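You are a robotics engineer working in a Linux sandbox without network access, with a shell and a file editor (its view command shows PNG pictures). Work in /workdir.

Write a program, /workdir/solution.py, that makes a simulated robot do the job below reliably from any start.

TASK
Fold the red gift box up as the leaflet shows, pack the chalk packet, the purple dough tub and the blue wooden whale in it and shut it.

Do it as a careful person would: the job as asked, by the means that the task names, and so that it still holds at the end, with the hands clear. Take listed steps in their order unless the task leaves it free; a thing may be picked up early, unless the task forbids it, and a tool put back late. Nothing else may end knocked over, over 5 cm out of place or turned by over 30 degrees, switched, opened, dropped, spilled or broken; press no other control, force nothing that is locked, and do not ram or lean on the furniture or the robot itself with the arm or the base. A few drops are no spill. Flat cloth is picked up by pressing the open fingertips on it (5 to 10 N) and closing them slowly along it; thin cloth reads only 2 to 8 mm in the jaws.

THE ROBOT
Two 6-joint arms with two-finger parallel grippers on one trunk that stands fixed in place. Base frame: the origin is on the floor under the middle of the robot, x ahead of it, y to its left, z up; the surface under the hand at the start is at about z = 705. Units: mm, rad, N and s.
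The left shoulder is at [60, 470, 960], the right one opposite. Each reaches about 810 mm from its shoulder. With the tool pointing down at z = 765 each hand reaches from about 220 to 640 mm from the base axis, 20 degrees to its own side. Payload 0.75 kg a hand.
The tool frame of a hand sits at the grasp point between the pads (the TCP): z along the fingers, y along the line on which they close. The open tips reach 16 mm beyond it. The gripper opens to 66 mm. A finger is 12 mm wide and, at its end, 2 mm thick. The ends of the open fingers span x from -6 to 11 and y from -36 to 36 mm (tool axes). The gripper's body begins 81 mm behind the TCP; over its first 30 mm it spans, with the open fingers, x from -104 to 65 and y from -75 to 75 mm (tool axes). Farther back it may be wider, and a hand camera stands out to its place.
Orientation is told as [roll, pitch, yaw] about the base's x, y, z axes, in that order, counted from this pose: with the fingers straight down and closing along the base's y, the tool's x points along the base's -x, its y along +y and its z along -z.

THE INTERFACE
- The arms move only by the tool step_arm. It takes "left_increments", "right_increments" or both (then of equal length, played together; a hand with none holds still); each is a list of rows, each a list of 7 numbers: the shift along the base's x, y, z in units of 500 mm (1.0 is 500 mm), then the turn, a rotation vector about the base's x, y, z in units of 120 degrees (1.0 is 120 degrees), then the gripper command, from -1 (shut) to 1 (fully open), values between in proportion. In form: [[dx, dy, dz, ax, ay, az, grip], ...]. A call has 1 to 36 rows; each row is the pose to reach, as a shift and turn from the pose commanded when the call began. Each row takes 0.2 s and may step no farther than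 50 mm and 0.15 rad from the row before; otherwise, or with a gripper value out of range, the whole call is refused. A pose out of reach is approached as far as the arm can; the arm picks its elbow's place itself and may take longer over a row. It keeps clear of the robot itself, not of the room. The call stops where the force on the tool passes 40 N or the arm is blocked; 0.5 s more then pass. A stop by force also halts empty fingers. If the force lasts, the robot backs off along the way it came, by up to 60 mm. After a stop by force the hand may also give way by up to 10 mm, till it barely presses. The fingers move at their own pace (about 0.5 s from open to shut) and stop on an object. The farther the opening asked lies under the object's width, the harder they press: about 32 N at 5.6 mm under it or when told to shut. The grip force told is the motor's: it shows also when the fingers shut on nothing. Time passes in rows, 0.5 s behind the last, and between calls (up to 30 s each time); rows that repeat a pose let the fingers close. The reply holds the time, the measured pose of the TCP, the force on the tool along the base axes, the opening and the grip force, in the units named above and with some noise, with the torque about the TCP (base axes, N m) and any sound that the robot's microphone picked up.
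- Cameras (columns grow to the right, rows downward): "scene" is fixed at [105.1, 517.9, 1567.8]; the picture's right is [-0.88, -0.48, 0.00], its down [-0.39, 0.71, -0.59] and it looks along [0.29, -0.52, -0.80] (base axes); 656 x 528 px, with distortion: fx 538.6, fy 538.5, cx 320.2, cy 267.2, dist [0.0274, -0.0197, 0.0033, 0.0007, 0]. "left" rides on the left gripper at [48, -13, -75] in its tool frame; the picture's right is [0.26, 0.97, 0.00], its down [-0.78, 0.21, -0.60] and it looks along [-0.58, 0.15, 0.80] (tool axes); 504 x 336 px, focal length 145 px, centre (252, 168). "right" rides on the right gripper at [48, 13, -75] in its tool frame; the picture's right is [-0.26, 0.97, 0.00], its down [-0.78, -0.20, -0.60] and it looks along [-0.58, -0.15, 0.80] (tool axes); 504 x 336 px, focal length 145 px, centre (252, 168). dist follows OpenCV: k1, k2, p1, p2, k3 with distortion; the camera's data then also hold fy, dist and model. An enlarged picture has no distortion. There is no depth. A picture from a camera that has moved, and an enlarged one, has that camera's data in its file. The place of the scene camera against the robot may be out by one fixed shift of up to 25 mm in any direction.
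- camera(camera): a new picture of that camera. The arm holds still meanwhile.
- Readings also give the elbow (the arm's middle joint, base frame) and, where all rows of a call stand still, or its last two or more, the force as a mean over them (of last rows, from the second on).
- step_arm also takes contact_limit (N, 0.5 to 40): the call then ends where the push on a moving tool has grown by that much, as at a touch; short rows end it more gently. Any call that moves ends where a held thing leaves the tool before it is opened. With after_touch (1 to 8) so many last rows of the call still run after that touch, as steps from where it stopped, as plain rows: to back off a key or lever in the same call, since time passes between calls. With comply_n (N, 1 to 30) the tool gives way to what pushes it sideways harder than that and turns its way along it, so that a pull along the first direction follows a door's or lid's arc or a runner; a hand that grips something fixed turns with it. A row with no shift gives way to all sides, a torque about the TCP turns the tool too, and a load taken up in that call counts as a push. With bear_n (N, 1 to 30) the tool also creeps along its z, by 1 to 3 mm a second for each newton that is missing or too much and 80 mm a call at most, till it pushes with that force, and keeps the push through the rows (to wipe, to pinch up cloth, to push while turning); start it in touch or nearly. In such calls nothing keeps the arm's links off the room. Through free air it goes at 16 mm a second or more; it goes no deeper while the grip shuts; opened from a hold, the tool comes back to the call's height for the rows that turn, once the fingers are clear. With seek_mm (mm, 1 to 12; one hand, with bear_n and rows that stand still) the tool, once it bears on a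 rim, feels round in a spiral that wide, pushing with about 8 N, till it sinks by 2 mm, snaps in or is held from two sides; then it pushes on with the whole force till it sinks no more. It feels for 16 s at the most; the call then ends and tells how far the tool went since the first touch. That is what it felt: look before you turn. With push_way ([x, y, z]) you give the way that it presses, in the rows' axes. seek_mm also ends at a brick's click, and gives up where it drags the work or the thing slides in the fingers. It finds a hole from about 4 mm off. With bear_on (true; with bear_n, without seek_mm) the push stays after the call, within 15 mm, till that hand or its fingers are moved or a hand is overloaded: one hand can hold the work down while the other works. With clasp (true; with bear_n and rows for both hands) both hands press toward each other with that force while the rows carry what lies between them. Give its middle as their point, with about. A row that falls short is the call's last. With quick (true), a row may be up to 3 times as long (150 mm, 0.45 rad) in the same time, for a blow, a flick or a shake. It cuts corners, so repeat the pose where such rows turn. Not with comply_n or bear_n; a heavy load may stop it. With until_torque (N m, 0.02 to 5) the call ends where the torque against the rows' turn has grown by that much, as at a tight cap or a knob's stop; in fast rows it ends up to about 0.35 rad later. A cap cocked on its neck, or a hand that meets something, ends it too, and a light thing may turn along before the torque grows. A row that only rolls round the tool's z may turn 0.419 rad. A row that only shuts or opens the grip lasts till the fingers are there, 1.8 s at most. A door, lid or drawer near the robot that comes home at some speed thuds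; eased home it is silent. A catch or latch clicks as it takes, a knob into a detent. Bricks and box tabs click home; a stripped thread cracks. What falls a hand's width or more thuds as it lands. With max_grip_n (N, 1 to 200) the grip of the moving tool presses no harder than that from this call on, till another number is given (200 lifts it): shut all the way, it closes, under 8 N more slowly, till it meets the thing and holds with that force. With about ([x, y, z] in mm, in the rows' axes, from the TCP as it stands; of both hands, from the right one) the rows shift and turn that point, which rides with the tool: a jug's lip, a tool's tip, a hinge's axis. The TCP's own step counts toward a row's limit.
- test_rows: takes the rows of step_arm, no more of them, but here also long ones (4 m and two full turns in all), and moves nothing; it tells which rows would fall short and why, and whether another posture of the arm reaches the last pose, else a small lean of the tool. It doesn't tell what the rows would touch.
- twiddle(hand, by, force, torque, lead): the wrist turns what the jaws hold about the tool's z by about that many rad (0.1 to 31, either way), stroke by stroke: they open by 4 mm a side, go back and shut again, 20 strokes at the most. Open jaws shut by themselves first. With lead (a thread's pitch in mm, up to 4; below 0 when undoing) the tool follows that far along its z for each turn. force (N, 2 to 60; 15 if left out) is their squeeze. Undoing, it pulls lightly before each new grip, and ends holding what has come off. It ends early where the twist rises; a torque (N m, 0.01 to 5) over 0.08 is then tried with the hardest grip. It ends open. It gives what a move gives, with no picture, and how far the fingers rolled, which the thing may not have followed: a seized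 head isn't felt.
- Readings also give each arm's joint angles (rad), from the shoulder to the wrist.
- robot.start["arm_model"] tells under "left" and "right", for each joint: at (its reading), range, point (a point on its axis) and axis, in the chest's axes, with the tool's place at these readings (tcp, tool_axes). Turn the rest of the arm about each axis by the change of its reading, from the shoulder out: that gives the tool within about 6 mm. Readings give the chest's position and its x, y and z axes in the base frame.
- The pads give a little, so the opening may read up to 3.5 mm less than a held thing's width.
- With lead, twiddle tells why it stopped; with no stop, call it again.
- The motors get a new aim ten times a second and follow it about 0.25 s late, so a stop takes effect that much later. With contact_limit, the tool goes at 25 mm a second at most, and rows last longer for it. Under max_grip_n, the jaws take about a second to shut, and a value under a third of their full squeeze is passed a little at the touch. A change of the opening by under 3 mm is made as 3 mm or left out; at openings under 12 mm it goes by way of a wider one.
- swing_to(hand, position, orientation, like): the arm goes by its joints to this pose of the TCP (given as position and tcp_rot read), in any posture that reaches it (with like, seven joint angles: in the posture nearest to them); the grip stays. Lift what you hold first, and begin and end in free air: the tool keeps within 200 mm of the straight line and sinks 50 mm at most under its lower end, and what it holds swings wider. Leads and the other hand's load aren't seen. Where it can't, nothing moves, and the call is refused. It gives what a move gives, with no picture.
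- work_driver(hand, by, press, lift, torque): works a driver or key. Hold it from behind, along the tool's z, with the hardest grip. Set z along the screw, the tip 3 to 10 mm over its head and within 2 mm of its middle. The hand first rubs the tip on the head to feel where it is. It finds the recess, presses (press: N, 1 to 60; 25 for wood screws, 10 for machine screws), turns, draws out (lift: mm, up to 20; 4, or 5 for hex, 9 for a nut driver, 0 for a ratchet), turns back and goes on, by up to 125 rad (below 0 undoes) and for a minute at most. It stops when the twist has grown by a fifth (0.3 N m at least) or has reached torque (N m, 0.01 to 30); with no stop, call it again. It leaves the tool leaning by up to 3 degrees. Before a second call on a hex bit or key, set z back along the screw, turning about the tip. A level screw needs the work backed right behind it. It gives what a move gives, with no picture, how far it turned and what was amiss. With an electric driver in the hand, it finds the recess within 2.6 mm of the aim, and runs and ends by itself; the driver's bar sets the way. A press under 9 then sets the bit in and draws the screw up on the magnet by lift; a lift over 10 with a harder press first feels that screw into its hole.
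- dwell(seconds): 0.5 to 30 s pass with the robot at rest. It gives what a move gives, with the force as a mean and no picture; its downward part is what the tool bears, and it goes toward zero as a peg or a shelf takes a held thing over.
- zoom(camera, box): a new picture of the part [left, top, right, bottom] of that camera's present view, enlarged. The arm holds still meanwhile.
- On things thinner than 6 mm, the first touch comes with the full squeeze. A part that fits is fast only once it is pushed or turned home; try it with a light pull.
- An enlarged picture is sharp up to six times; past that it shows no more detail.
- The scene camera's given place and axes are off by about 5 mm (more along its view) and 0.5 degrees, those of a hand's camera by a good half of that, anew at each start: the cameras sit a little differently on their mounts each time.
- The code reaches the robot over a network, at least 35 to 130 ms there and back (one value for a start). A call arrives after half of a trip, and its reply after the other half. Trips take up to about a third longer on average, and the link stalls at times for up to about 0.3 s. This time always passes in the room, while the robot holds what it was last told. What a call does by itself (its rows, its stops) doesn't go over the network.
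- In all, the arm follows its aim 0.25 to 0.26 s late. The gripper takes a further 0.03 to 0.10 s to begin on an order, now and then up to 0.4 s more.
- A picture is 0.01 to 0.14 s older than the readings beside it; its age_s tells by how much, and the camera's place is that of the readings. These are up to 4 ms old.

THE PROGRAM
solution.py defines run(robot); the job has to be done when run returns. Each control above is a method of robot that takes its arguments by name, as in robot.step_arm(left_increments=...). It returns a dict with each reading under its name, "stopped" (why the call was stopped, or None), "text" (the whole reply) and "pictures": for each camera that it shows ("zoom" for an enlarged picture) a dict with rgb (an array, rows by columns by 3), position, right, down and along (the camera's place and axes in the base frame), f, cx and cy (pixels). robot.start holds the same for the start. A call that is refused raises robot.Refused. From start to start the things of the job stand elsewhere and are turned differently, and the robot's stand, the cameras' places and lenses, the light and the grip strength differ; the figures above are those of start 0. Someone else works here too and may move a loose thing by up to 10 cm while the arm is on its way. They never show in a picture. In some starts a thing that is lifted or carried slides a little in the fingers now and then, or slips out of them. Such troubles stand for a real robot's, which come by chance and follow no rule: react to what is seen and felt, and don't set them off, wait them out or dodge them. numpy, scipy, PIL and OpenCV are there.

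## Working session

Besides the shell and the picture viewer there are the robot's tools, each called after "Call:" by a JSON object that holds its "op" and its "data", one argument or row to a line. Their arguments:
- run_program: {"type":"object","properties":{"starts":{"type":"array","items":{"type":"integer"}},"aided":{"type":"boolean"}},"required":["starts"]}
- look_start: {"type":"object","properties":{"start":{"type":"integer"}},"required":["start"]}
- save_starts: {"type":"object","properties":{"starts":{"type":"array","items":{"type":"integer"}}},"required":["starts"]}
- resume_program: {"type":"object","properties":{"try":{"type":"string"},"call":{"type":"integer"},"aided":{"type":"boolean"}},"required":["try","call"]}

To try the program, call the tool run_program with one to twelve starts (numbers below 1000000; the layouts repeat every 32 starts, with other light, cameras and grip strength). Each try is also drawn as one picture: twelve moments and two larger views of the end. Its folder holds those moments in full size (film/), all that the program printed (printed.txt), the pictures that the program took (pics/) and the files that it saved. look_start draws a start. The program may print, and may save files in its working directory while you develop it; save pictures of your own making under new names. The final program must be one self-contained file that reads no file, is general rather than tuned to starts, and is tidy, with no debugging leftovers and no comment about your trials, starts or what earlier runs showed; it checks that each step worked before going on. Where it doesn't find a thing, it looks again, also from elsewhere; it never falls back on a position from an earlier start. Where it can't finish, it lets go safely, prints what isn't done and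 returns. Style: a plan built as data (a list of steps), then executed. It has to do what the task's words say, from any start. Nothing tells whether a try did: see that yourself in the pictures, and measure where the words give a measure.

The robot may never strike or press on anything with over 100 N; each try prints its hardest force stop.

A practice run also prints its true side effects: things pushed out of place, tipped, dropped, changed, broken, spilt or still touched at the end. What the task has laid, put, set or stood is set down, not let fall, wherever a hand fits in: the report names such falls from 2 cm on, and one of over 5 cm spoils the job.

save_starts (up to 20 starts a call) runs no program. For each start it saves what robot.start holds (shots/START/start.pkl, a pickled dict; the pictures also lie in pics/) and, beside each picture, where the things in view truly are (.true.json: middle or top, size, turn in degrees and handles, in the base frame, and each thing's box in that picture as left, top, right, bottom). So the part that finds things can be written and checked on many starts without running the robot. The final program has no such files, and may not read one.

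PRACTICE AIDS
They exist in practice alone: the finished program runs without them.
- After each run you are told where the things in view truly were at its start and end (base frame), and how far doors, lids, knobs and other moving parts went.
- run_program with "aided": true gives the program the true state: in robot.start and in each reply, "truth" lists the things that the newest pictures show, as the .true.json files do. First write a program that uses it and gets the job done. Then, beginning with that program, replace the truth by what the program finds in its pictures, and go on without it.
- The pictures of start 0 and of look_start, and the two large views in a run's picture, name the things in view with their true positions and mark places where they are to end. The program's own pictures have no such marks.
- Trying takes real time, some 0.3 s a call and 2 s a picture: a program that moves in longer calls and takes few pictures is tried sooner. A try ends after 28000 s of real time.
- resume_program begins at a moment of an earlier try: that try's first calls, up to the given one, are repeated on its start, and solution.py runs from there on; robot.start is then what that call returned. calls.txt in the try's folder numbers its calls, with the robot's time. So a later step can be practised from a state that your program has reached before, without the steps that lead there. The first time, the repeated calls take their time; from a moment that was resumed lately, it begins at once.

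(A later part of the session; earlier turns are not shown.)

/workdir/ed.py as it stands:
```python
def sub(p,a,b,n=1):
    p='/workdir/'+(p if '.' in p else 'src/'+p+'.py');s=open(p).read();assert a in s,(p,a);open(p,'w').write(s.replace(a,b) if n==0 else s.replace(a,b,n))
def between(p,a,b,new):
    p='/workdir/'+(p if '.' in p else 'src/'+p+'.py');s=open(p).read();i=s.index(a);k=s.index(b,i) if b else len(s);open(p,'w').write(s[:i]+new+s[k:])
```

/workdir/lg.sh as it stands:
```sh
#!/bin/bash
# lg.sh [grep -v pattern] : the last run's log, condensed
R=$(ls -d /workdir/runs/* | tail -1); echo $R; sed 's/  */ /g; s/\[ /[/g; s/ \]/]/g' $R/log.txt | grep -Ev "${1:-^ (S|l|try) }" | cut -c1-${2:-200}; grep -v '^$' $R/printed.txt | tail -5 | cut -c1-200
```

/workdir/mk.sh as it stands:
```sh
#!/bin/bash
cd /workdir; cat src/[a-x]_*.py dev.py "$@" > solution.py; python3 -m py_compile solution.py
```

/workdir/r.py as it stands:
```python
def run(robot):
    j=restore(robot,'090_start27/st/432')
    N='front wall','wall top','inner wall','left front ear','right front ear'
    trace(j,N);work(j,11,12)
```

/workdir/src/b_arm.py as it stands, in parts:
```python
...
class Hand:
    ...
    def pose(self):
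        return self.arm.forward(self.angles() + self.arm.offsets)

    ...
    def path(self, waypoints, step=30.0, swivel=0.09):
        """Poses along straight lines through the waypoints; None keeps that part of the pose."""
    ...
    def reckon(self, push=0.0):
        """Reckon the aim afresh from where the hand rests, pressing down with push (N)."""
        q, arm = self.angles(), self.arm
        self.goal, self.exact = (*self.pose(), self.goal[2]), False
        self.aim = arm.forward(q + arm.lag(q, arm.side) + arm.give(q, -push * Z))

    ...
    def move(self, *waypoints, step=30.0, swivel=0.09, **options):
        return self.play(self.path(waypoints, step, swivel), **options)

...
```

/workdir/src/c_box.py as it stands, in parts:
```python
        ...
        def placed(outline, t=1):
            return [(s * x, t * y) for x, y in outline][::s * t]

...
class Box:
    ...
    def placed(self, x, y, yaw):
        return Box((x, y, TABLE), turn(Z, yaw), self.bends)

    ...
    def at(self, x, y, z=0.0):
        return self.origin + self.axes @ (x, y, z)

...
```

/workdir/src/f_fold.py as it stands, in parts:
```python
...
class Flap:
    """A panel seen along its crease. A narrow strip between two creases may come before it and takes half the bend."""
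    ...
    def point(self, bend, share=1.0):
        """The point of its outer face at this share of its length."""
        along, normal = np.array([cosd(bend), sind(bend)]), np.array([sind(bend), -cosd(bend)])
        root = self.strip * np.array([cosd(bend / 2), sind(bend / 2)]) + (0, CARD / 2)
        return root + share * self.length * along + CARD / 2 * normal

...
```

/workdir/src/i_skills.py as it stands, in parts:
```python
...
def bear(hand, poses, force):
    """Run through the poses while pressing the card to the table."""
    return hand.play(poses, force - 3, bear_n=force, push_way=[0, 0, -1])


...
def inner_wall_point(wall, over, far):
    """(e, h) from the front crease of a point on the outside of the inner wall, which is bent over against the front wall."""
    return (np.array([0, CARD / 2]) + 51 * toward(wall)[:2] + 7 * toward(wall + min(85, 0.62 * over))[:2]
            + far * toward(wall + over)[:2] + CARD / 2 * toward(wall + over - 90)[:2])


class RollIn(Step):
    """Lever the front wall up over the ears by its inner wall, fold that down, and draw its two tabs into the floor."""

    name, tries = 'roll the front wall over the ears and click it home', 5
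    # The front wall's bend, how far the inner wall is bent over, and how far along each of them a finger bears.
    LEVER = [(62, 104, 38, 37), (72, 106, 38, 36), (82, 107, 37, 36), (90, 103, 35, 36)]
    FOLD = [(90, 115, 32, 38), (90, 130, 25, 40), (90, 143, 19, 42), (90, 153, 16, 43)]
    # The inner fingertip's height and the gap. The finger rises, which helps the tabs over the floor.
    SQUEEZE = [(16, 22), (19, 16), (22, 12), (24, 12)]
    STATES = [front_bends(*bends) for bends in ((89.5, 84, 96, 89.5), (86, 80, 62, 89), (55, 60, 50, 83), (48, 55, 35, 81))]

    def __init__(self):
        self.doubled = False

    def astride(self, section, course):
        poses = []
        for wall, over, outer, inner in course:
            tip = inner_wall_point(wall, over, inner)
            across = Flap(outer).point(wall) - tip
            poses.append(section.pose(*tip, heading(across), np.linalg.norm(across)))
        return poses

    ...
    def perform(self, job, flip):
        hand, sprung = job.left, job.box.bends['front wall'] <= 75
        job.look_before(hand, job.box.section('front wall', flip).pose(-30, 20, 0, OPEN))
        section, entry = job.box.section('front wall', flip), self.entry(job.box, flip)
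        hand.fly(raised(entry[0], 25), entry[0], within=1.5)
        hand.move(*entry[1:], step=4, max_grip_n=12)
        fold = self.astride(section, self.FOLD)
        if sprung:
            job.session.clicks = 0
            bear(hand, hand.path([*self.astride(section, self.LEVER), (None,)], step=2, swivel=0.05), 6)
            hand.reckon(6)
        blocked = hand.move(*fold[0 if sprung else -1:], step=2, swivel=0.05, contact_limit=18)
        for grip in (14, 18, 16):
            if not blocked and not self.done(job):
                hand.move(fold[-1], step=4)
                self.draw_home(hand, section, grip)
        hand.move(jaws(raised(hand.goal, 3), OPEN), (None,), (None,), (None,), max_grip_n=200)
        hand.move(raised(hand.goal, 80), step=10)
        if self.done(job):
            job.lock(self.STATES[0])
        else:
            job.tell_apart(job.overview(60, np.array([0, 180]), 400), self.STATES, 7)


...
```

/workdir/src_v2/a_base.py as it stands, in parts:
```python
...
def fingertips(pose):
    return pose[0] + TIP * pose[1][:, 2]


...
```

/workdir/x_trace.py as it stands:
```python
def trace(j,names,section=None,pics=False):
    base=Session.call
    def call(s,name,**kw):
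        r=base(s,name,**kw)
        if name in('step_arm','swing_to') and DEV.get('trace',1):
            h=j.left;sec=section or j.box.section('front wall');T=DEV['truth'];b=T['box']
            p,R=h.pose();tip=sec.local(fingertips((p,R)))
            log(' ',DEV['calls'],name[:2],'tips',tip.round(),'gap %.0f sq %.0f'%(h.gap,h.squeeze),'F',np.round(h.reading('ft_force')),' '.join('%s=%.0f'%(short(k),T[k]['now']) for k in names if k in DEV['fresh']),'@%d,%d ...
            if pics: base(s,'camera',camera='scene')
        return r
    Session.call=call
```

```bash
cd /workdir; ./lg.sh ' sw tips|sq 0 .*fw=51'
```

```text
/workdir/runs/098_start27
== mark 432 11 roll the front wall over the ears and click it home t802
 S 435 0.95 414,346/177 [8 5 2] iw=5/28 lfe=61/81 
 try 1 ease 2.1
 l 439 0.99 413,343/177 [8 3 1] iw=6/28 lfe=61/81 
 444 st tips [25. 56.] gap 66 sq 0 F [-3. 0. 9.] fw=54 iw=38 lfe=81 rfe=83 @406,341,707 t0
 445 st tips [-13. 43.] gap 44 sq 0 F [1. 3. 8.] fw=74 iw=48 lfe=89 rfe=102 @408,335,706 t0
 446 st tips [-19. 43.] gap 43 sq 7 F [0. 1. 2.] fw=78 iw=60 lfe=88 rfe=103 @408,333,706 t0
 447 st tips [-18. 43.] gap 66 sq 0 F [2. 0. -0.] fw=79 iw=46 lfe=88 rfe=89 @407,332,706 t0
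 448 st tips [-17. 122.] gap 66 sq 0 F [-1. 0. -3.] fw=53 iw=34 lfe=81 rfe=85 @406,330,707 t0
 449 st tips [-17. 134.] gap 66 sq 0 F [0. -0. -1.] fw=53 iw=34 lfe=81 rfe=85 @406,330,707 t0
 told 3 0.96 fw=53 iw=34 lbe=72 lfe=81 ls=82 rbe=77 rfe=85 rs=87 @406,330,707 y177 t0
 S 455 0.98 415,334/177 [9 4 1] fw=52/53 wt=68/? iw=22/34 rs=87/87 rfe=81/85 ls=83/82 lfe=80/81 
 try 1 ease 3.2
 l 458 1.00 413,332/177 [8 2 1] wt=63/55 iw=25/34 rfe=81/85 lfe=80/81 
 459 st tips [47. 74.] gap 66 sq 0 F [0. 0. 1.] fw=53 wt=55 iw=34 lfe=81 rfe=85 @406,330,707 t0
 460 st tips [48. 73.] gap 66 sq 0 F [0. 0. 1.] fw=53 wt=55 iw=34 lfe=81 rfe=85 @406,330,707 t0
 461 st tips [48. 73.] gap 66 sq 0 F [-2. 0. 0.] fw=53 wt=55 iw=34 lfe=81 rfe=85 @406,330,707 t0
 462 st tips [46. 74.] gap 66 sq 0 F [-0. 0. 1.] fw=53 wt=55 iw=34 lfe=81 rfe=85 @406,330,707 t0
 463 st tips [47. 74.] gap 66 sq 0 F [0. 0. -1.] fw=53 wt=55 iw=34 lfe=81 rfe=85 @406,330,707 t0
 464 st tips [24. 59.] gap 66 sq 0 F [-1. -0. 2.] fw=53 wt=66 iw=38 lfe=81 rfe=85 @406,330,706 t0
 465 st tips [-13. 47.] gap 44 sq 2 F [0. 4. 10.] fw=67 wt=66 iw=51 lfe=97 rfe=92 @409,319,706 t0
 466 st tips [-17. 46.] gap 44 sq 2 F [-0. 1. 4.] fw=72 wt=65 iw=53 lfe=102 rfe=88 @409,318,706 t0
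 467 st tips [-17. 46.] gap 66 sq 0 F [0. -0. -1.] fw=72 wt=68 iw=45 lfe=92 rfe=88 @407,315,706 t0
 468 st tips [-16. 122.] gap 66 sq 0 F [0. -0. -2.] fw=53 wt=55 iw=34 lfe=81 rfe=85 @406,315,706 t0
 told 3 0.96 fw=53 iw=34 lbe=72 lfe=81 ls=82 rbe=77 rfe=85 rs=87 wt=55 @406,315,706 y178 t0
 S 474 0.98 415,319/178 [9 5 0] fw=53/? wt=64/55 iw=25/34 rs=87/87 rfe=80/85 ls=83/82 lfe=80/81 
 try 1 ease 3.2
 l 477 1.00 414,317/178 [8 3 0] rfe=80/85 lfe=80/81 
 478 st tips [47. 75.] gap 66 sq 0 F [1. -0. 1.] fw=53 wt=55 iw=34 lfe=81 rfe=85 @406,315,706 t0
 479 st tips [23. 55.] gap 66 sq 0 F [-0. 0. 6.] fw=56 wt=67 iw=39 lfe=85 rfe=85 @407,315,706 t0
 480 st tips [-19. 46.] gap 44 sq 1 F [-2. 2. 4.] fw=75 wt=69 iw=44 lfe=98 rfe=88 @410,306,706 t0
 481 st tips [-17. 15.] gap 28 sq 2 F [-3. -0. 3.] fw=89 wt=96 iw=60 lfe=90 rfe=90 @409,309,706 t0
 482 st tips [-16. 15.] gap 28 sq 2 F [2. -1. 1.] fw=89 wt=96 iw=60 lfe=90 rfe=90 @408,310,707 t0
 483 st tips [-13. 17.] gap 17 sq 20 F [-3. 1. 5.] fw=90 wt=73 iw=97 lfe=90 rfe=90 @409,309,708 t1
 484 st tips [-9. 18.] gap 9 sq 19 F [3. -1. -1.] fw=90 wt=71 iw=109 lfe=90 rfe=90 @406,309,708 t1
 485 st tips [-7. 20.] gap 9 sq 33 F [2. -2. -0.] fw=90 wt=71 iw=109 lfe=90 rfe=90 @405,311,709 t2
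 486 st tips [-6. 22.] gap 9 sq 33 F [2. -1. -2.] fw=90 wt=71 iw=109 lfe=90 rfe=90 @406,313,710 t3
 487 st tips [-5. 18.] gap 8 sq 30 F [2. 0. -2.] fw=90 wt=68 iw=112 lfe=90 rfe=90 @404,313,710 t1
 488 st tips [-4. 18.] gap 8 sq 14 F [2. -0. -2.] fw=90 wt=68 iw=112 lfe=90 rfe=90 @405,313,715 t4
 call 489 step_arm None ['heard: click, click']
 489 st tips [-5. 4.] gap 9 sq 11 F [-9. 1. 30.] fw=90 wt=81 iw=99 lfe=90 rfe=90 @403,313,707 t1
 490 st tips [-6. 4.] gap 66 sq 0 F [0. -0. -1.] fw=90 wt=81 iw=98 lfe=90 rfe=90 @405,308,706 t0
 491 st tips [-4. 80.] gap 66 sq 0 F [0. 0. -3.] fw=90 wt=81 iw=98 lfe=90 rfe=90 @405,308,706 t0
 492 st tips [-5. 92.] gap 66 sq 0 F [-0. -0. -1.] fw=90 wt=81 iw=98 lfe=90 rfe=90 @405,308,706 t0
 S 495 0.99 413,311/178 [9 4 0] 
== mark 495 end
fw=90 iw=98 lbe=72 ls=89 rbe=76 rfe=90 rs=89 wt=81 @405,308,706 y178 t0
```

```bash
cd /workdir; python3 - <<'E'
from ed import sub
f='src/i_skills.py'
sub(f,'''    # The front wall's bend, how far the inner wall is bent over, and how far along each of them a finger bears.
    LEVER = [(62, 104, 38, 37), (72, 106, 38, 36), (82, 107, 37, 36), (90, 103, 35, 36)]
    FOLD = [(90, 115, 32, 38), (90, 130, 25, 40), (90, 143, 19, 42), (90, 153, 16, 43)]
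''','''    # The front wall's bend, how far the inner wall is bent over, how far along each of them a finger bears,
    # and how far the outer finger keeps off. At the end the hand draws the whole box along by SLIDE.
    LEVER = [(62, 104, 42, 37, 22), (72, 106, 42, 36, 12), (82, 107, 42, 35, 3), (90, 102, 42, 35, 0)]
    FOLD = [(90, 102, 42, 35, 0), (90, 115, 36, 37, 0), (90, 130, 27, 40, 0), (90, 143, 20, 42, 0), (90, 153, 16, 43, 0)]
    SLIDE = 12
''')
sub(f,'''        for wall, over, outer, inner in course:
            tip = inner_wall_point(wall, over, inner)
            across = Flap(outer).point(wall) - tip
''','''        for wall, over, outer, inner, off in course:
            tip = inner_wall_point(wall, over, inner)
            across = Flap(outer).point(wall) + (off, 0) - tip
''')
sub(f,'''        fold = self.astride(section, self.FOLD)
        if sprung:
            job.session.clicks = 0
            bear(hand, hand.path([*self.astride(section, self.LEVER), (None,)], step=2, swivel=0.05), 6)
            hand.reckon(6)
        blocked = hand.move(*fold[0 if sprung else -1:], step=2, swivel=0.05, contact_limit=18)
''','''        lever = self.astride(section, self.LEVER)
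        job.box = job.box.placed(*job.box.at(0, self.SLIDE * sprung)[:2], job.box.yaw)
        section = job.box.section('front wall', flip)
        fold = self.astride(section, self.FOLD)
        if sprung:
            job.session.clicks = 0
            bear(hand, hand.path([*lever, fold[0], (None,)], step=2, swivel=0.05), 9)
            hand.reckon(9)
        blocked = hand.move(*fold[1 if sprung else -1:], step=2, swivel=0.05, contact_limit=20)
''')
sub('x_trace.py','''            h=j.left;sec=section or j.box.section('front wall')''','''            h=j.left
            if fingertips(h.pose())[2]>705+70: return r
            sec=section or j.box.section('front wall')''')
sub('x_trace.py',"'@%d,%d,%d t%d'%(*b['centre'],b['tilt']))","'@%d,%d,%d t%d'%(*b['centre'],b['tilt']),'STOP'*bool(r['stopped']))")
E
./mk.sh x_trace.py r.py
```

```text
(no output)
```

Call:
{"op": "resume_program", "data": {
  "try": "090_start27",
  "call": 432,
  "aided": true
}}

```text
start 27: the program ran to its end; ended at 877 s after 44 calls; force stops 0; side effects: none; picture: runs/099_start27/film.png
truly, at the start (base frame, mm): red gift box middle [463.0, 394.0, 706.0], turned -179.0 degrees; chalk packet middle [521.0, -107.0, 720.0], turned -94.0 degrees; red gift box inside top [463.0, 393.0, 708.0], turned -179.0 degrees; purple dough tub middle [435.0, -104.0, 725.0], turned -99.0 degrees; blue wooden whale middle [355.0, -77.0, 720.0], turned -107.0 degrees; red gift box right back ear middle [349.0, 290.0, 706.0], turned to 0.0 degrees (shut 90.0, open 0.0); red gift box right lid wing middle [361.0, 190.0, 706.0], turned to 0.0 degrees (shut 90.0, open 0.0); red gift box back wall middle [465.0, 292.0, 706.0], turned to -0.0 degrees (shut 90.0, open 0.0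); red gift box lid middle [467.0, 195.0, 706.0], turned to 0.0 degrees (shut 90.0, open 0.0); red gift box right side middle [346.0, 392.0, 706.0], turned to 0.0 degrees (shut 90.0, open 0.0); tray of presents middle [436.0, -94.0, 712.0], turned -99.0 degrees; red gift box lid flap middle [469.0, 103.0, 706.0], turned to 0.0 degrees (shut 90.0, open 0.0); red gift box left lid wing middle [574.0, 194.0, 706.0], turned to 0.0 degrees (shut 90.0, open 0.0); red gift box left back ear middle [582.0, 295.0, 706.0], turned to 0.0 degrees (shut 90.0, open 0.0); red gift box left side middle [581.0, 397.0, 706.0], turned to 0.0 degrees (shut 90.0, open 0.0); red gift box right front ear middle [344.0, 494.0, 706.0], turned to -0.0 degrees (shut 90.0, open 0.0)
truly, at the end (base frame, mm): red gift box middle [408.0, 295.0, 706.0], turned 178.0 degrees; chalk packet middle [519.0, -111.0, 720.0], turned -90.0 degrees; red gift box inside top [408.0, 293.0, 708.0], turned 178.0 degrees; purple dough tub middle [433.0, -113.0, 725.0], turned -95.0 degrees; blue wooden whale middle [352.0, -91.0, 720.0], turned -103.0 degrees; red gift box right back ear middle [341.0, 218.0, 732.0], turned to 76.3 degrees (shut 90.0, open 0.0); red gift box left back ear middle [470.0, 210.0, 733.0], turned to 72.2 degrees (shut 90.0, open 0.0); red gift box back wall middle [404.0, 193.0, 707.0], turned to 0.0 degrees (shut 90.0, open 0.0); red gift box right side middle [317.0, 299.0, 732.0], turned to 89.1 degrees (shut 90.0, open 0.0); red gift box wall top middle [412.0, 368.0, 758.0], turned to 81.6 degrees (shut 90.0, open 0.0); red gift box left side middle [500.0, 291.0, 732.0], turned to 88.8 degrees (shut 90.0, open 0.0); red gift box lid middle [400.0, 96.0, 707.0], turned to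 -0.0 degrees (shut 90.0, open 0.0); red gift box inner wall middle [412.0, 364.0, 733.0], turned to 97.5 degrees (shut 90.0, open 0.0); red gift box right lid wing middle [293.0, 97.0, 707.0], turned to 0.2 degrees (shut 90.0, open 0.0); red gift box front wall middle [412.0, 372.0, 732.0], turned to 89.5 degrees (shut 90.0, open 0.0); red gift box right front ear middle [349.0, 371.0, 732.0], turned to 89.6 degrees (shut 90.0, open 0.0)
truly, parts that move: red gift box right back ear turns from 90 (shut) to 0 (open) degrees: 0 at the start, 0 to 76.6 on the way, 76.3 at the end; red gift box right lid wing turns from 90 (shut) to 0 (open) degrees: 0 at the start, 0 to 0.2 on the way, 0.2 at the end; red gift box back wall turns from 90 (shut) to 0 (open) degrees: -0 at the start, -1.2 to 1.7 on the way, 0 at the end; red gift box lid turns from 90 (shut) to 0 (open) degrees: 0 at the start, 0 to 0.1 on the way, -0 at the end; red gift box right side turns from 90 (shut) to 0 (open) degrees: 0 at the start, 0 to 90.1 on the way, 89.1 at the end; red gift box lid flap turns from 90 (shut) to 0 (open) degrees: 0 at the start, 0 to 0 on the way, 0 at the end; red gift box left lid wing turns from 90 (shut) to 0 (open) degrees: 0 at the start, 0 to 0.2 on the way, 0.2 at the end; red gift box left back ear turns from 90 (shut) to 0 (open) degrees: 0 at the start, 0 to 72.5 on the way, 72.2 at the end
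```

```bash
cd /workdir; ./lg.sh ' sw tips|sq 0 .*fw=51'
```

```text
/workdir/runs/099_start27
== mark 432 11 roll the front wall over the ears and click it home t802
 S 435 0.95 414,346/177 [8 5 1] iw=5/28 lfe=61/81 
 try 1 ease 2.1
 l 439 0.98 413,343/177 [8 2 1] iw=6/28 lfe=61/81 
 444 st tips [27. 57.] gap 66 sq 0 F [-2. 1. 7.] fw=52 iw=38 lfe=81 rfe=81 @406,341,707 t0 
 445 st tips [-18. 49.] gap 44 sq 0 F [-1. 2. 5.] fw=71 iw=47 lfe=97 rfe=91 @408,314,706 t0 
 446 st tips [-21. 47.] gap 42 sq 8 F [0. 0. 7.] fw=75 iw=68 lfe=98 rfe=89 @408,314,706 t0 STOP
 447 st tips [-20. 48.] gap 66 sq 0 F [-0. -1. -0.] fw=76 iw=49 lfe=88 rfe=88 @406,314,706 t0 
 told 3 0.89 fw=53 iw=36 lbe=72 lfe=81 ls=82 rbe=77 rfe=85 rs=87 @406,314,706 y177 t0
 S 455 0.98 414,318/177 [9 5 1] fw=53/53 wt=68/? iw=23/36 rs=87/87 rfe=82/85 ls=83/82 lfe=81/81 
 try 1 ease 3.4
 l 458 1.00 413,316/177 [8 3 0] wt=63/55 iw=26/36 rfe=82/85 lfe=81/81 
 460 st tips [24. 56.] gap 66 sq 1 F [-1. 0. 4.] fw=56 wt=65 iw=40 lfe=84 rfe=85 @406,314,706 t0 
 461 st tips [-17. 39.] gap 42 sq 0 F [-1. 1. 4.] fw=85 wt=74 iw=46 lfe=89 rfe=89 @409,300,706 t0 
 462 st tips [-17. 21.] gap 29 sq 2 F [-1. 0. 3.] fw=88 wt=89 iw=64 lfe=90 rfe=90 @410,295,706 t0 
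 463 st tips [-16. 20.] gap 29 sq 1 F [2. -1. 4.] fw=88 wt=90 iw=63 lfe=90 rfe=90 @407,297,706 t0 
 464 st tips [-16. 22.] gap 21 sq 32 F [-2. -0. 6.] fw=90 wt=85 iw=77 lfe=90 rfe=90 @409,294,708 t1 
 465 st tips [-9. 23.] gap 10 sq 12 F [2. -1. 0.] fw=90 wt=69 iw=109 lfe=90 rfe=90 @408,296,708 t1 
 466 st tips [-7. 25.] gap 9 sq 34 F [2. -1. -0.] fw=90 wt=70 iw=110 lfe=90 rfe=90 @407,298,708 t1 
 467 st tips [-7. 25.] gap 9 sq 33 F [-1. 0. 1.] fw=90 wt=69 iw=111 lfe=90 rfe=90 @408,298,709 t2 
 468 st tips [-6. 24.] gap 8 sq 32 F [2. -1. -2.] fw=90 wt=63 iw=116 lfe=90 rfe=90 @407,299,710 t1 
 469 st tips [-5. 24.] gap 8 sq 15 F [3. -0. -3.] fw=90 wt=63 iw=117 lfe=90 rfe=90 @407,298,715 t4 
 call 470 step_arm None ['heard: click, click']
 470 st tips [-6. 4.] gap 9 sq 12 F [-7. 2. 32.] fw=90 wt=82 iw=98 lfe=90 rfe=90 @407,298,707 t1 
 471 st tips [-10. 4.] gap 66 sq 0 F [1. -2. 1.] fw=90 wt=82 iw=98 lfe=90 rfe=90 @408,295,706 t0 
 S 476 0.99 416,298/177 [8 3 0] 
== mark 476 end
fw=90 iw=98 lbe=72 ls=89 rbe=76 rfe=90 rs=89 wt=82 @408,295,706 y178 t0
```

```bash
cd /workdir && wc -l src/*.py && cat src/a_base.py src/b_arm.py
```

```text
   112 src/a_base.py
   311 src/b_arm.py
   140 src/c_box.py
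   246 src/d_see.py
   102 src/e_room.py
    81 src/f_fold.py
    61 src/g_eyes.py
   113 src/h_place.py
   320 src/i_skills.py
   141 src/j_pack.py
    75 src/k_shut.py
   285 src/l_job.py
    25 src/m_plan.py
    16 src/y_run.py
  2028 total
import math
import re
from functools import partial
from itertools import product, takewhile

import numpy as np
import cv2
from scipy.ndimage import binary_opening, distance_transform_edt, grey_erosion, map_coordinates, maximum_filter1d
from scipy.optimize import least_squares
from scipy.spatial.transform import Rotation

X, Y, Z = np.eye(3)
DOWN = np.diag([-1.0, 1.0, -1.0])   # tool axes with the fingers straight down
TIP = 16.0                          # fingertips beyond the TCP
OPEN = 66.0                         # widest jaw
TABLE = 705.0                       # height of the table top


class Failed(Exception):
    """A step could not be done."""


# ---------------------------------------------------------------- geometry

def unit(v):
    v = np.asarray(v, float)
    return v / np.linalg.norm(v)


def rot(axis, angle):
    x, y, z = axis
    k = np.array([[0, -z, y], [z, 0, -x], [-y, x, 0]])
    return np.eye(3) + math.sin(angle) * k + (1 - math.cos(angle)) * k @ k


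def turn(axis, degrees):
    return rot(axis, math.radians(degrees))


def exp_rot(v):
    angle = np.linalg.norm(v)
    return np.eye(3) if angle < 1e-12 else rot(np.asarray(v) / angle, angle)


def log_rot(r):
    return Rotation.from_matrix(r).as_rotvec()


def sind(a):
    return np.sin(np.radians(a))


def cosd(a):
    return np.cos(np.radians(a))


def heading(v):
    return math.degrees(math.atan2(v[1], v[0]))


def toward(degrees):
    return np.array([cosd(degrees), sind(degrees), 0.0])


def wrap(degrees):
    return (degrees + 180) % 360 - 180


def tool(yaw, lean_to=0.0, lean=0.0):
    """Tool axes: turned by yaw, with the wrist leaning toward the heading lean_to."""
    return turn((-sind(lean_to), cosd(lean_to), 0), lean) @ turn(Z, yaw) @ DOWN


def leaned(pose, pivot, change):
    """The pose turned about a point."""
    return (pivot + change @ (pose[0] - pivot), change @ pose[1], *pose[2:])


def shifted(pose, by):
    return (pose[0] + by, *pose[1:])


def raised(pose, by):
    return shifted(pose, by * Z)


def jaws(pose, gap):
    return (*pose[:2], gap)


def fingertips(pose):
    return pose[0] + TIP * pose[1][:, 2]


def between_rows(rows, count):
    """The rows with evenly spaced ones between them."""
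    return np.vstack([np.linspace(a, b, count, endpoint=False) for a, b in zip(rows, rows[1:])] + [rows[-1:]])


def project(cam, points):
    d = np.asarray(points, float) - cam['position']
    depth = np.maximum(d @ cam['along'], 1.0)
    x, y = d @ cam['right'] / depth, d @ cam['down'] / depth
    if 'dist' in cam:
        k1, k2, p1, p2, k3 = cam['dist']
        r2 = np.minimum(x * x + y * y, 2)
        g = 1 + k1 * r2 + k2 * r2 ** 2 + k3 * r2 ** 3
        x, y = (x * g + 2 * p1 * x * y + p2 * (r2 + 2 * x * x),
                y * g + p1 * (r2 + 2 * y * y) + 2 * p2 * x * y)
    return np.stack([cam['cx'] + cam['f'] * x, cam['cy'] + cam.get('fy', cam['f']) * y], -1)


# ---------------------------------------------------------------- the arms

class Arm:
    """Kinematics and friction of one arm. Its angles are: swivel, shoulder, elbow, roll, pitch, roll."""

    # Lag of each joint behind its aim (rad): constant, per load, per side, per side and load.
    FRICTION = np.array([[0, 0, 4, 0], [0, 0, 8, 5], [0, 0, 6, 5], [0, 0, 3, 0], [0, 0, 4, 0], [0, 0, 5, 0]]) / 1000
    FRICTION_SPREAD = np.array([2, 12, 3, 4]) / 1000
    STIFFNESS = np.array([350, 350, 400, 140, 140, 100])     # N m per rad

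    def __init__(self, start, name):
        model = start['arm_model'][name]
        shoulder, elbow, wrist = (np.array(model['point'][j]) for j in (1, 3, 5))
        self.shoulder = shoulder + np.round(start['chest position'], -1)
        self.upper, self.fore = np.linalg.norm(elbow - shoulder), np.linalg.norm(wrist - elbow)
        self.hand = np.linalg.norm(model['tcp'] - wrist)
        self.crank = model['at'][3] - math.acos(unit(elbow - shoulder) @ unit(wrist - elbow))
        self.sense = np.sign(model['axis'][0][2])
        self.limits = np.delete(model['range'], 2, 0) + np.array([0, 1, -1, 0, 0, 0])[:, None] * self.crank
        self.offsets = np.zeros(6)      # true joint angles less the read ones
        self.mount = np.zeros(6)        # shift and turn of the hand camera on its mount
        self.side = np.zeros(6)         # the way each joint last slid, -1 to 1
        self.friction = self.FRICTION.copy()
        self.lags = []

    def chain(self, q):
        """TCP, tool axes, and a point and the axis of every joint."""
        r, p, points, axes = np.eye(3), self.shoulder, [], []
        for axis, angle, length in zip((Z, Y, Y, Z, Y, Z), q, (0, self.upper, self.fore, 0, self.hand, 0)):
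            points.append(p)
            axes.append(r @ axis)
            r = r @ rot(axis, angle)
            p = p + length * r[:, 2]
        return p, r, np.array(points), np.array(axes)

    def forward(self, q):
        return self.chain(q)[:2]

    def inverse(self, p, r, near=None):
        d = p - self.hand * r[:, 2] - self.shoulder
        bend = math.acos(np.clip((d @ d - self.upper ** 2 - self.fore ** 2) / (2 * self.upper * self.fore), -1, 1))
        tilt = math.atan2(math.hypot(d[0], d[1]), d[2]) - math.atan2(self.fore * math.sin(bend),
                                                                     self.upper + self.fore * math.cos(bend))
        swivel = math.atan2(d[1], d[0])
        m = (rot(Z, swivel) @ rot(Y, tilt + bend)).T @ r
        q = np.array([swivel, tilt, bend, math.atan2(m[1, 2], m[0, 2]), math.acos(np.clip(m[2, 2], -1, 1)),
                      math.atan2(m[2, 1], -m[2, 0])])
        if near is not None:
            q += 2 * np.pi * np.round((near - q) / (2 * np.pi))
        return q

    def margins(self, p, r):
        """How far (rad) paths, which run along the last axis, keep from the joint limits and from singular postures."""
        d = p - self.hand * r[..., 2] - self.shoulder
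        out = np.hypot(d[..., 0], d[..., 1])
        stretch = (np.sum(d * d, -1) - self.upper ** 2 - self.fore ** 2) / (2 * self.upper * self.fore)
        bend = np.arccos(np.clip(stretch, -1, 1))
        tilt = np.arctan2(out, d[..., 2]) - np.arctan2(self.fore * np.sin(bend), self.upper + self.fore * np.cos(bend))
        swivel = np.arctan2(d[..., 1], d[..., 0])
        angles = np.stack([swivel, tilt + bend], -1)
        m = Rotation.from_euler('ZY', angles.reshape(-1, 2)).inv().as_matrix().reshape(r.shape) @ r
        q = np.stack([swivel, tilt, bend, np.unwrap(np.arctan2(m[..., 1, 2], m[..., 0, 2])),
                      np.arccos(np.clip(m[..., 2, 2], -1, 1)), np.unwrap(np.arctan2(m[..., 2, 1], -m[..., 2, 0]))], -1)
        q -= self.offsets
        return np.min([(q - self.limits[:, 0]).min(-1), (self.limits[:, 1] - q).min(-1), 2 * (q[..., 4] - 0.1),
                       q[..., 2] - 0.2 - np.maximum(stretch - 1, 0), (out - 130) / 300], 0).min(-1)

    def margin(self, poses):
        return float(self.margins(np.array([pose[0] for pose in poses]), np.array([pose[1] for pose in poses])))

    def pulled_in(self, pose):
        """The pose, moved level toward the shoulder if the arm would have to stretch for it."""
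        d = pose[0] - self.hand * pose[1][:, 2] - self.shoulder
        excess = math.hypot(d[0], d[1]) - math.sqrt(max(0, (self.upper + self.fore - 12) ** 2 - d[2] ** 2))
        return shifted(pose, -max(0, excess) * toward(heading(d)))

    def robot_angles(self, q):
        s = self.sense
        return [float(v) for v in (s * q[0], q[1] - self.crank, 0, q[2] + self.crank, s * q[3], q[4], s * q[5])]

    def friction_terms(self, q, side):
        p, r, points, axes = self.chain(q)
        masses = [((points[1] + points[2]) / 2, 1), ((points[2] + points[4]) / 2, 3),
                  (p - 120 * r[:, 2] - 10 * r[:, 0], 5)]
        load = 0.0012 * sum(np.sum(axes * np.cross(c - points, -Z), 1) * (np.arange(6) <= last) for c, last in masses)
        return np.stack([np.ones(6), load, side, side * np.abs(load)], 1)

    def lag(self, q, side):
        return np.sum(self.friction_terms(q, side) * self.friction, 1)

    def give(self, q, force):
        """How far the joints give when the fingertips exert this force."""
        p, r, points, axes = self.chain(q)
        return np.cross(axes, p + TIP * r[:, 2] - points) @ force / 1000 / self.STIFFNESS

    def learn(self, q, side, lag, slid):
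        """Refit the friction to the lags seen after free moves, the latest counting most."""
        self.lags = self.lags[-59:] + [(self.friction_terms(q, side), lag, slid)]
        terms, lags, used = (np.array(v) for v in zip(*self.lags))
        weights = used * 0.93 ** np.arange(len(lags))[::-1, None] / 0.0015 ** 2
        for j in range(6):
            f, w = terms[:, j], weights[:, j]
            self.friction[j] = self.FRICTION[j] + np.linalg.solve(
                f.T @ (f * w[:, None]) + np.diag(self.FRICTION_SPREAD ** -2),
                f.T @ (w * (lags[:, j] - f @ self.FRICTION[j])))

    def camera(self, picture, offsets=None, mount=None, angles=None):
        """The picture with its camera where it truly was, or where it is at other joint angles."""
        offsets = self.offsets if offsets is None else offsets
        mount = self.mount if mount is None else mount
        p, r = self.forward(picture['angles'])
        true_p, true_r = self.forward((picture['angles'] if angles is None else angles) + offsets)
        m = true_r @ exp_rot(mount[3:]) @ r.T
        return dict(picture, position=true_p + true_r @ (r.T @ (picture['position'] - p) + mount[:3]),
                    **{k: m @ picture[k] for k in ('right', 'down', 'along')})


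class Hand:
    """Moves one hand through poses (TCP, tool axes, jaw gap) given as they truly are."""

    def __init__(self, session, name):
        self.session, self.name = session, name
        self.arm = Arm(session.last, name)
        self.aim = self.read()          # the pose that the robot has been told
        self.exact = False              # whether that is known rather than reckoned
        self.goal = (*self.read(), self.gap)
        self.lens = dict(session.last['pictures'][name], angles=self.angles())

    def reading(self, key):
        return self.session.last[f'{self.name}_{key}']

    @property
    def gap(self):
        return self.reading('finger_gap')

    @property
    def squeeze(self):
        return self.reading('gripper_force')

    def read(self):
        return np.array(self.reading('position')), Rotation.from_euler('xyz', self.reading('tcp_rot')).as_matrix() @ DOWN

    def angles(self):
        near = np.delete(self.reading('joint angles'), 2) * [self.arm.sense, 1, 1, self.arm.sense, 1, self.arm.sense]
        return self.arm.inverse(*self.read(), near)

    def pose(self):
        return self.arm.forward(self.angles() + self.arm.offsets)

    def picture(self, of=None):
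        """A picture from this hand, enlarged round some points if they are given."""
        self.session.call('dwell', seconds=0.5)
        if of is None:
            shot = self.session.call('camera', camera=self.name)['pictures'][self.name]
        else:
            size = np.array(self.lens['rgb'].shape[1::-1])
            pixels = np.clip(project(self.arm.camera(self.lens, angles=self.angles()), of), 0, size)
            half = size * np.clip((np.ptp(pixels, axis=0) / size).max(), 1 / 6, 0.98) / 2
            middle = np.clip((pixels.min(0) + pixels.max(0)) / 2, half, size - half)
            frame = np.r_[middle - half, middle + half].round().astype(int).tolist()
            shot = self.session.call('zoom', camera=self.name, box=frame)['pictures']['zoom']
        return dict(shot, angles=self.angles(), gap=self.gap, red=redness(shot['rgb']),
                    hidden=behind_fingers(shot, self.read(), self.gap))

    def view(self, of=None):
        return self.arm.camera(self.picture(of))

    def swing(self, pose):
        """Go by the joints through free air. This also makes the aim known exactly."""
        q = self.arm.inverse(*pose[:2]) - self.arm.offsets
        before = self.angles()
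        self.aim, self.exact = self.arm.forward(q), True
        self.session.call('swing_to', hand=self.name, position=self.aim[0].tolist(), like=self.arm.robot_angles(q),
                          orientation=Rotation.from_matrix(self.aim[1] @ DOWN).as_euler('xyz').tolist())
        self.arm.side = np.clip(self.arm.side + (self.angles() - before) / 0.001, -1, 1)
        self.goal = (*self.pose(), self.goal[2])

    def path(self, waypoints, step=30.0, swivel=0.09):
        """Poses along straight lines through the waypoints; None keeps that part of the pose."""
        (p, r, g), poses = self.goal, []
        for waypoint in waypoints:
            p2, r2, g2 = (old if new is None else new for old, new in zip((p, r, g), (*waypoint, None, None)))
            v = log_rot(r2 @ r.T)
            n = max(1, math.ceil(np.linalg.norm(p2 - p) / step), math.ceil(np.linalg.norm(v) / swivel))
            poses += [(p + (p2 - p) * t, exp_rot(v * t) @ r, g + (g2 - g) * t) for t in np.arange(1, n + 1) / n]
            p, r, g = np.asarray(p2, float), r2, g2
        return poses

    def rows(self, poses, pushes):
        """For each pose, joint aims that lead it by the joints' lag and give, in steps that the robot takes."""
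        arm, rows = self.arm, []
        q, side, told = self.angles() + arm.offsets, arm.side, arm.inverse(*self.aim, self.angles())
        for index, (pose, push) in enumerate(zip(poses, pushes)):
            new = arm.inverse(*pose[:2], q)
            side = np.clip(side + (new - q) / 0.001, -1, 1)
            aim = new - arm.offsets + arm.lag(new, side) + arm.give(new, -push * Z)
            (p, r), (p2, r2) = arm.forward(told), arm.forward(aim)
            n = math.ceil(max(1, np.linalg.norm(p2 - p) / 45, np.linalg.norm(log_rot(r2 @ r.T)) / 0.135,
                              np.abs(aim - told).max() / 0.2))
            rows += [dict(index=index, goal=pose, angles=told + (aim - told) * k / n, side=side,
                          slid=np.abs(new - q) > 0.004) for k in range(1, n + 1)]
            q, told = new, aim
        return rows

    def increment(self, row):
        (p0, r0), (p, r) = self.aim, self.arm.forward(row['angles'])
        return [*((p - p0) / 500).tolist(), *(log_rot(r @ r0.T) / math.radians(120)).tolist(),
                float(np.clip(2 * row['goal'][2] / OPEN - 1, -1, 1))]

    def arrive(self, row):
        self.aim, self.goal, self.arm.side = self.arm.forward(row['angles']), row['goal'], row['side']

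    def halt(self, before, gap, why):
        """Take note of where a stop has left the hand."""
        self.arm.side = np.clip(self.arm.side + (self.angles() - before) / 0.001, -1, 1)
        self.goal, self.exact = (*self.pose(), gap), False
        self.aim = self.arm.forward(self.angles() + self.arm.lag(self.angles(), self.arm.side) * ('measured one' not in why))

    def reckon(self, push=0.0):
        """Reckon the aim afresh from where the hand rests, pressing down with push (N)."""
        q, arm = self.angles(), self.arm
        self.goal, self.exact = (*self.pose(), self.goal[2]), False
        self.aim = arm.forward(q + arm.lag(q, arm.side) + arm.give(q, -push * Z))

    def play(self, poses, push=0.0, free=False, carrying=False, **options):
        """Run through the poses, pressing down with push (N). Returns why the robot stopped early, or None."""
        pushes = np.broadcast_to(push, len(poses))
        rows = self.rows(poses, pushes)
        while rows:
            increments = list(takewhile(lambda v: np.linalg.norm(v[3:6]) < 1, map(self.increment, rows[:36])))
            last, before = rows[len(increments) - 1], self.angles()
            stopped = self.session.call('step_arm', **{f'{self.name}_increments': increments}, **options)['stopped']
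            if stopped:
                at = re.search(r'row (\d+)', stopped)
                last = rows[min(int(at[1]), len(increments)) - 1] if at else last
                self.halt(before, last['goal'][2], stopped)
                if carrying or 'left the tool' not in stopped:
                    return stopped
                rest = last['index'] + 1        # card that slides out of the jaws is no reason to stop
                return self.play(poses[rest:], pushes[rest:], **options)
            self.arrive(last)
            rows = rows[len(increments):]
            self.exact &= 'bear_n' not in options
            if free and self.exact:
                self.arm.learn(self.angles(), last['side'], last['angles'] - self.angles(), last['slid'])
        return None

    def move(self, *waypoints, step=30.0, swivel=0.09, **options):
        return self.play(self.path(waypoints, step, swivel), **options)

    def fly(self, *waypoints, within=None):
        """Move through free air, easing in; with a tolerance, trim what error is left."""
        poses = [self.goal] + self.path(waypoints)
        (p, r, _), (p2, r2, g) = poses[-2:]
        v = log_rot(r2 @ r.T)
        stopped = self.play(poses[1:-1] + [(p + (p2 - p) * t, exp_rot(v * t) @ r, g) for t in (0.6, 0.85, 1)], free=True)
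        for _ in range(4):
            if stopped or within is None or np.linalg.norm(self.pose()[0] - p2) < within:
                break
            stopped = self.trim()
        return stopped

    def trim(self):
        """Shift the aim by what the hand has missed its goal by."""
        arm = self.arm
        wanted = arm.inverse(*self.goal[:2], self.angles()) - arm.offsets
        row = dict(goal=self.goal, angles=wanted + arm.lag(wanted, arm.side), side=arm.side)
        self.reckon()
        stopped = self.session.call('step_arm', **{f'{self.name}_increments': [self.increment(row)] * 2})['stopped']
        self.arrive(row)
        return stopped

    def touch(self, depth, force=5):
        """Sink slowly by up to depth. True if the hand met something."""
        return self.move((self.goal[0] - depth * Z,), step=0.7, contact_limit=force) is not None


def play_together(tracks, **options):
    """Run both hands through their poses, which lie close together, in step. Returns why they stopped early, or None."""
    session = next(iter(tracks)).session
    rows = {hand: hand.rows(poses, np.zeros(len(poses))) for hand, poses in tracks.items()}
    count = max(map(len, rows.values()))
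    for first in range(0, count, 36):
        part = {hand: (own + own[-1:] * count)[first:min(count, first + 36)] for hand, own in rows.items()}
        before = {hand: hand.angles() for hand in tracks}
        stopped = session.call('step_arm', **{f'{hand.name}_increments': [hand.increment(row) for row in own]
                                              for hand, own in part.items()}, **options)['stopped']
        for hand, own in part.items():
            hand.halt(before[hand], own[-1]['goal'][2], stopped) if stopped else hand.arrive(own[-1])
        if stopped:
            return stopped
    return None


class Session:
    """The robot with its latest readings."""

    def __init__(self, robot):
        self.robot, self.last, self.clicks = robot, robot.start, 0

    def call(self, name, **arguments):
        try:
            reply = getattr(self.robot, name)(**arguments)
        except self.robot.Refused as why:
            raise Failed(f'the robot refused a move ({why})') from why
        if 'left_position' in reply:
            self.last = reply
        self.clicks += sum(line.count('click') for line in reply['text'].splitlines() if line.startswith('heard'))
        return reply
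```

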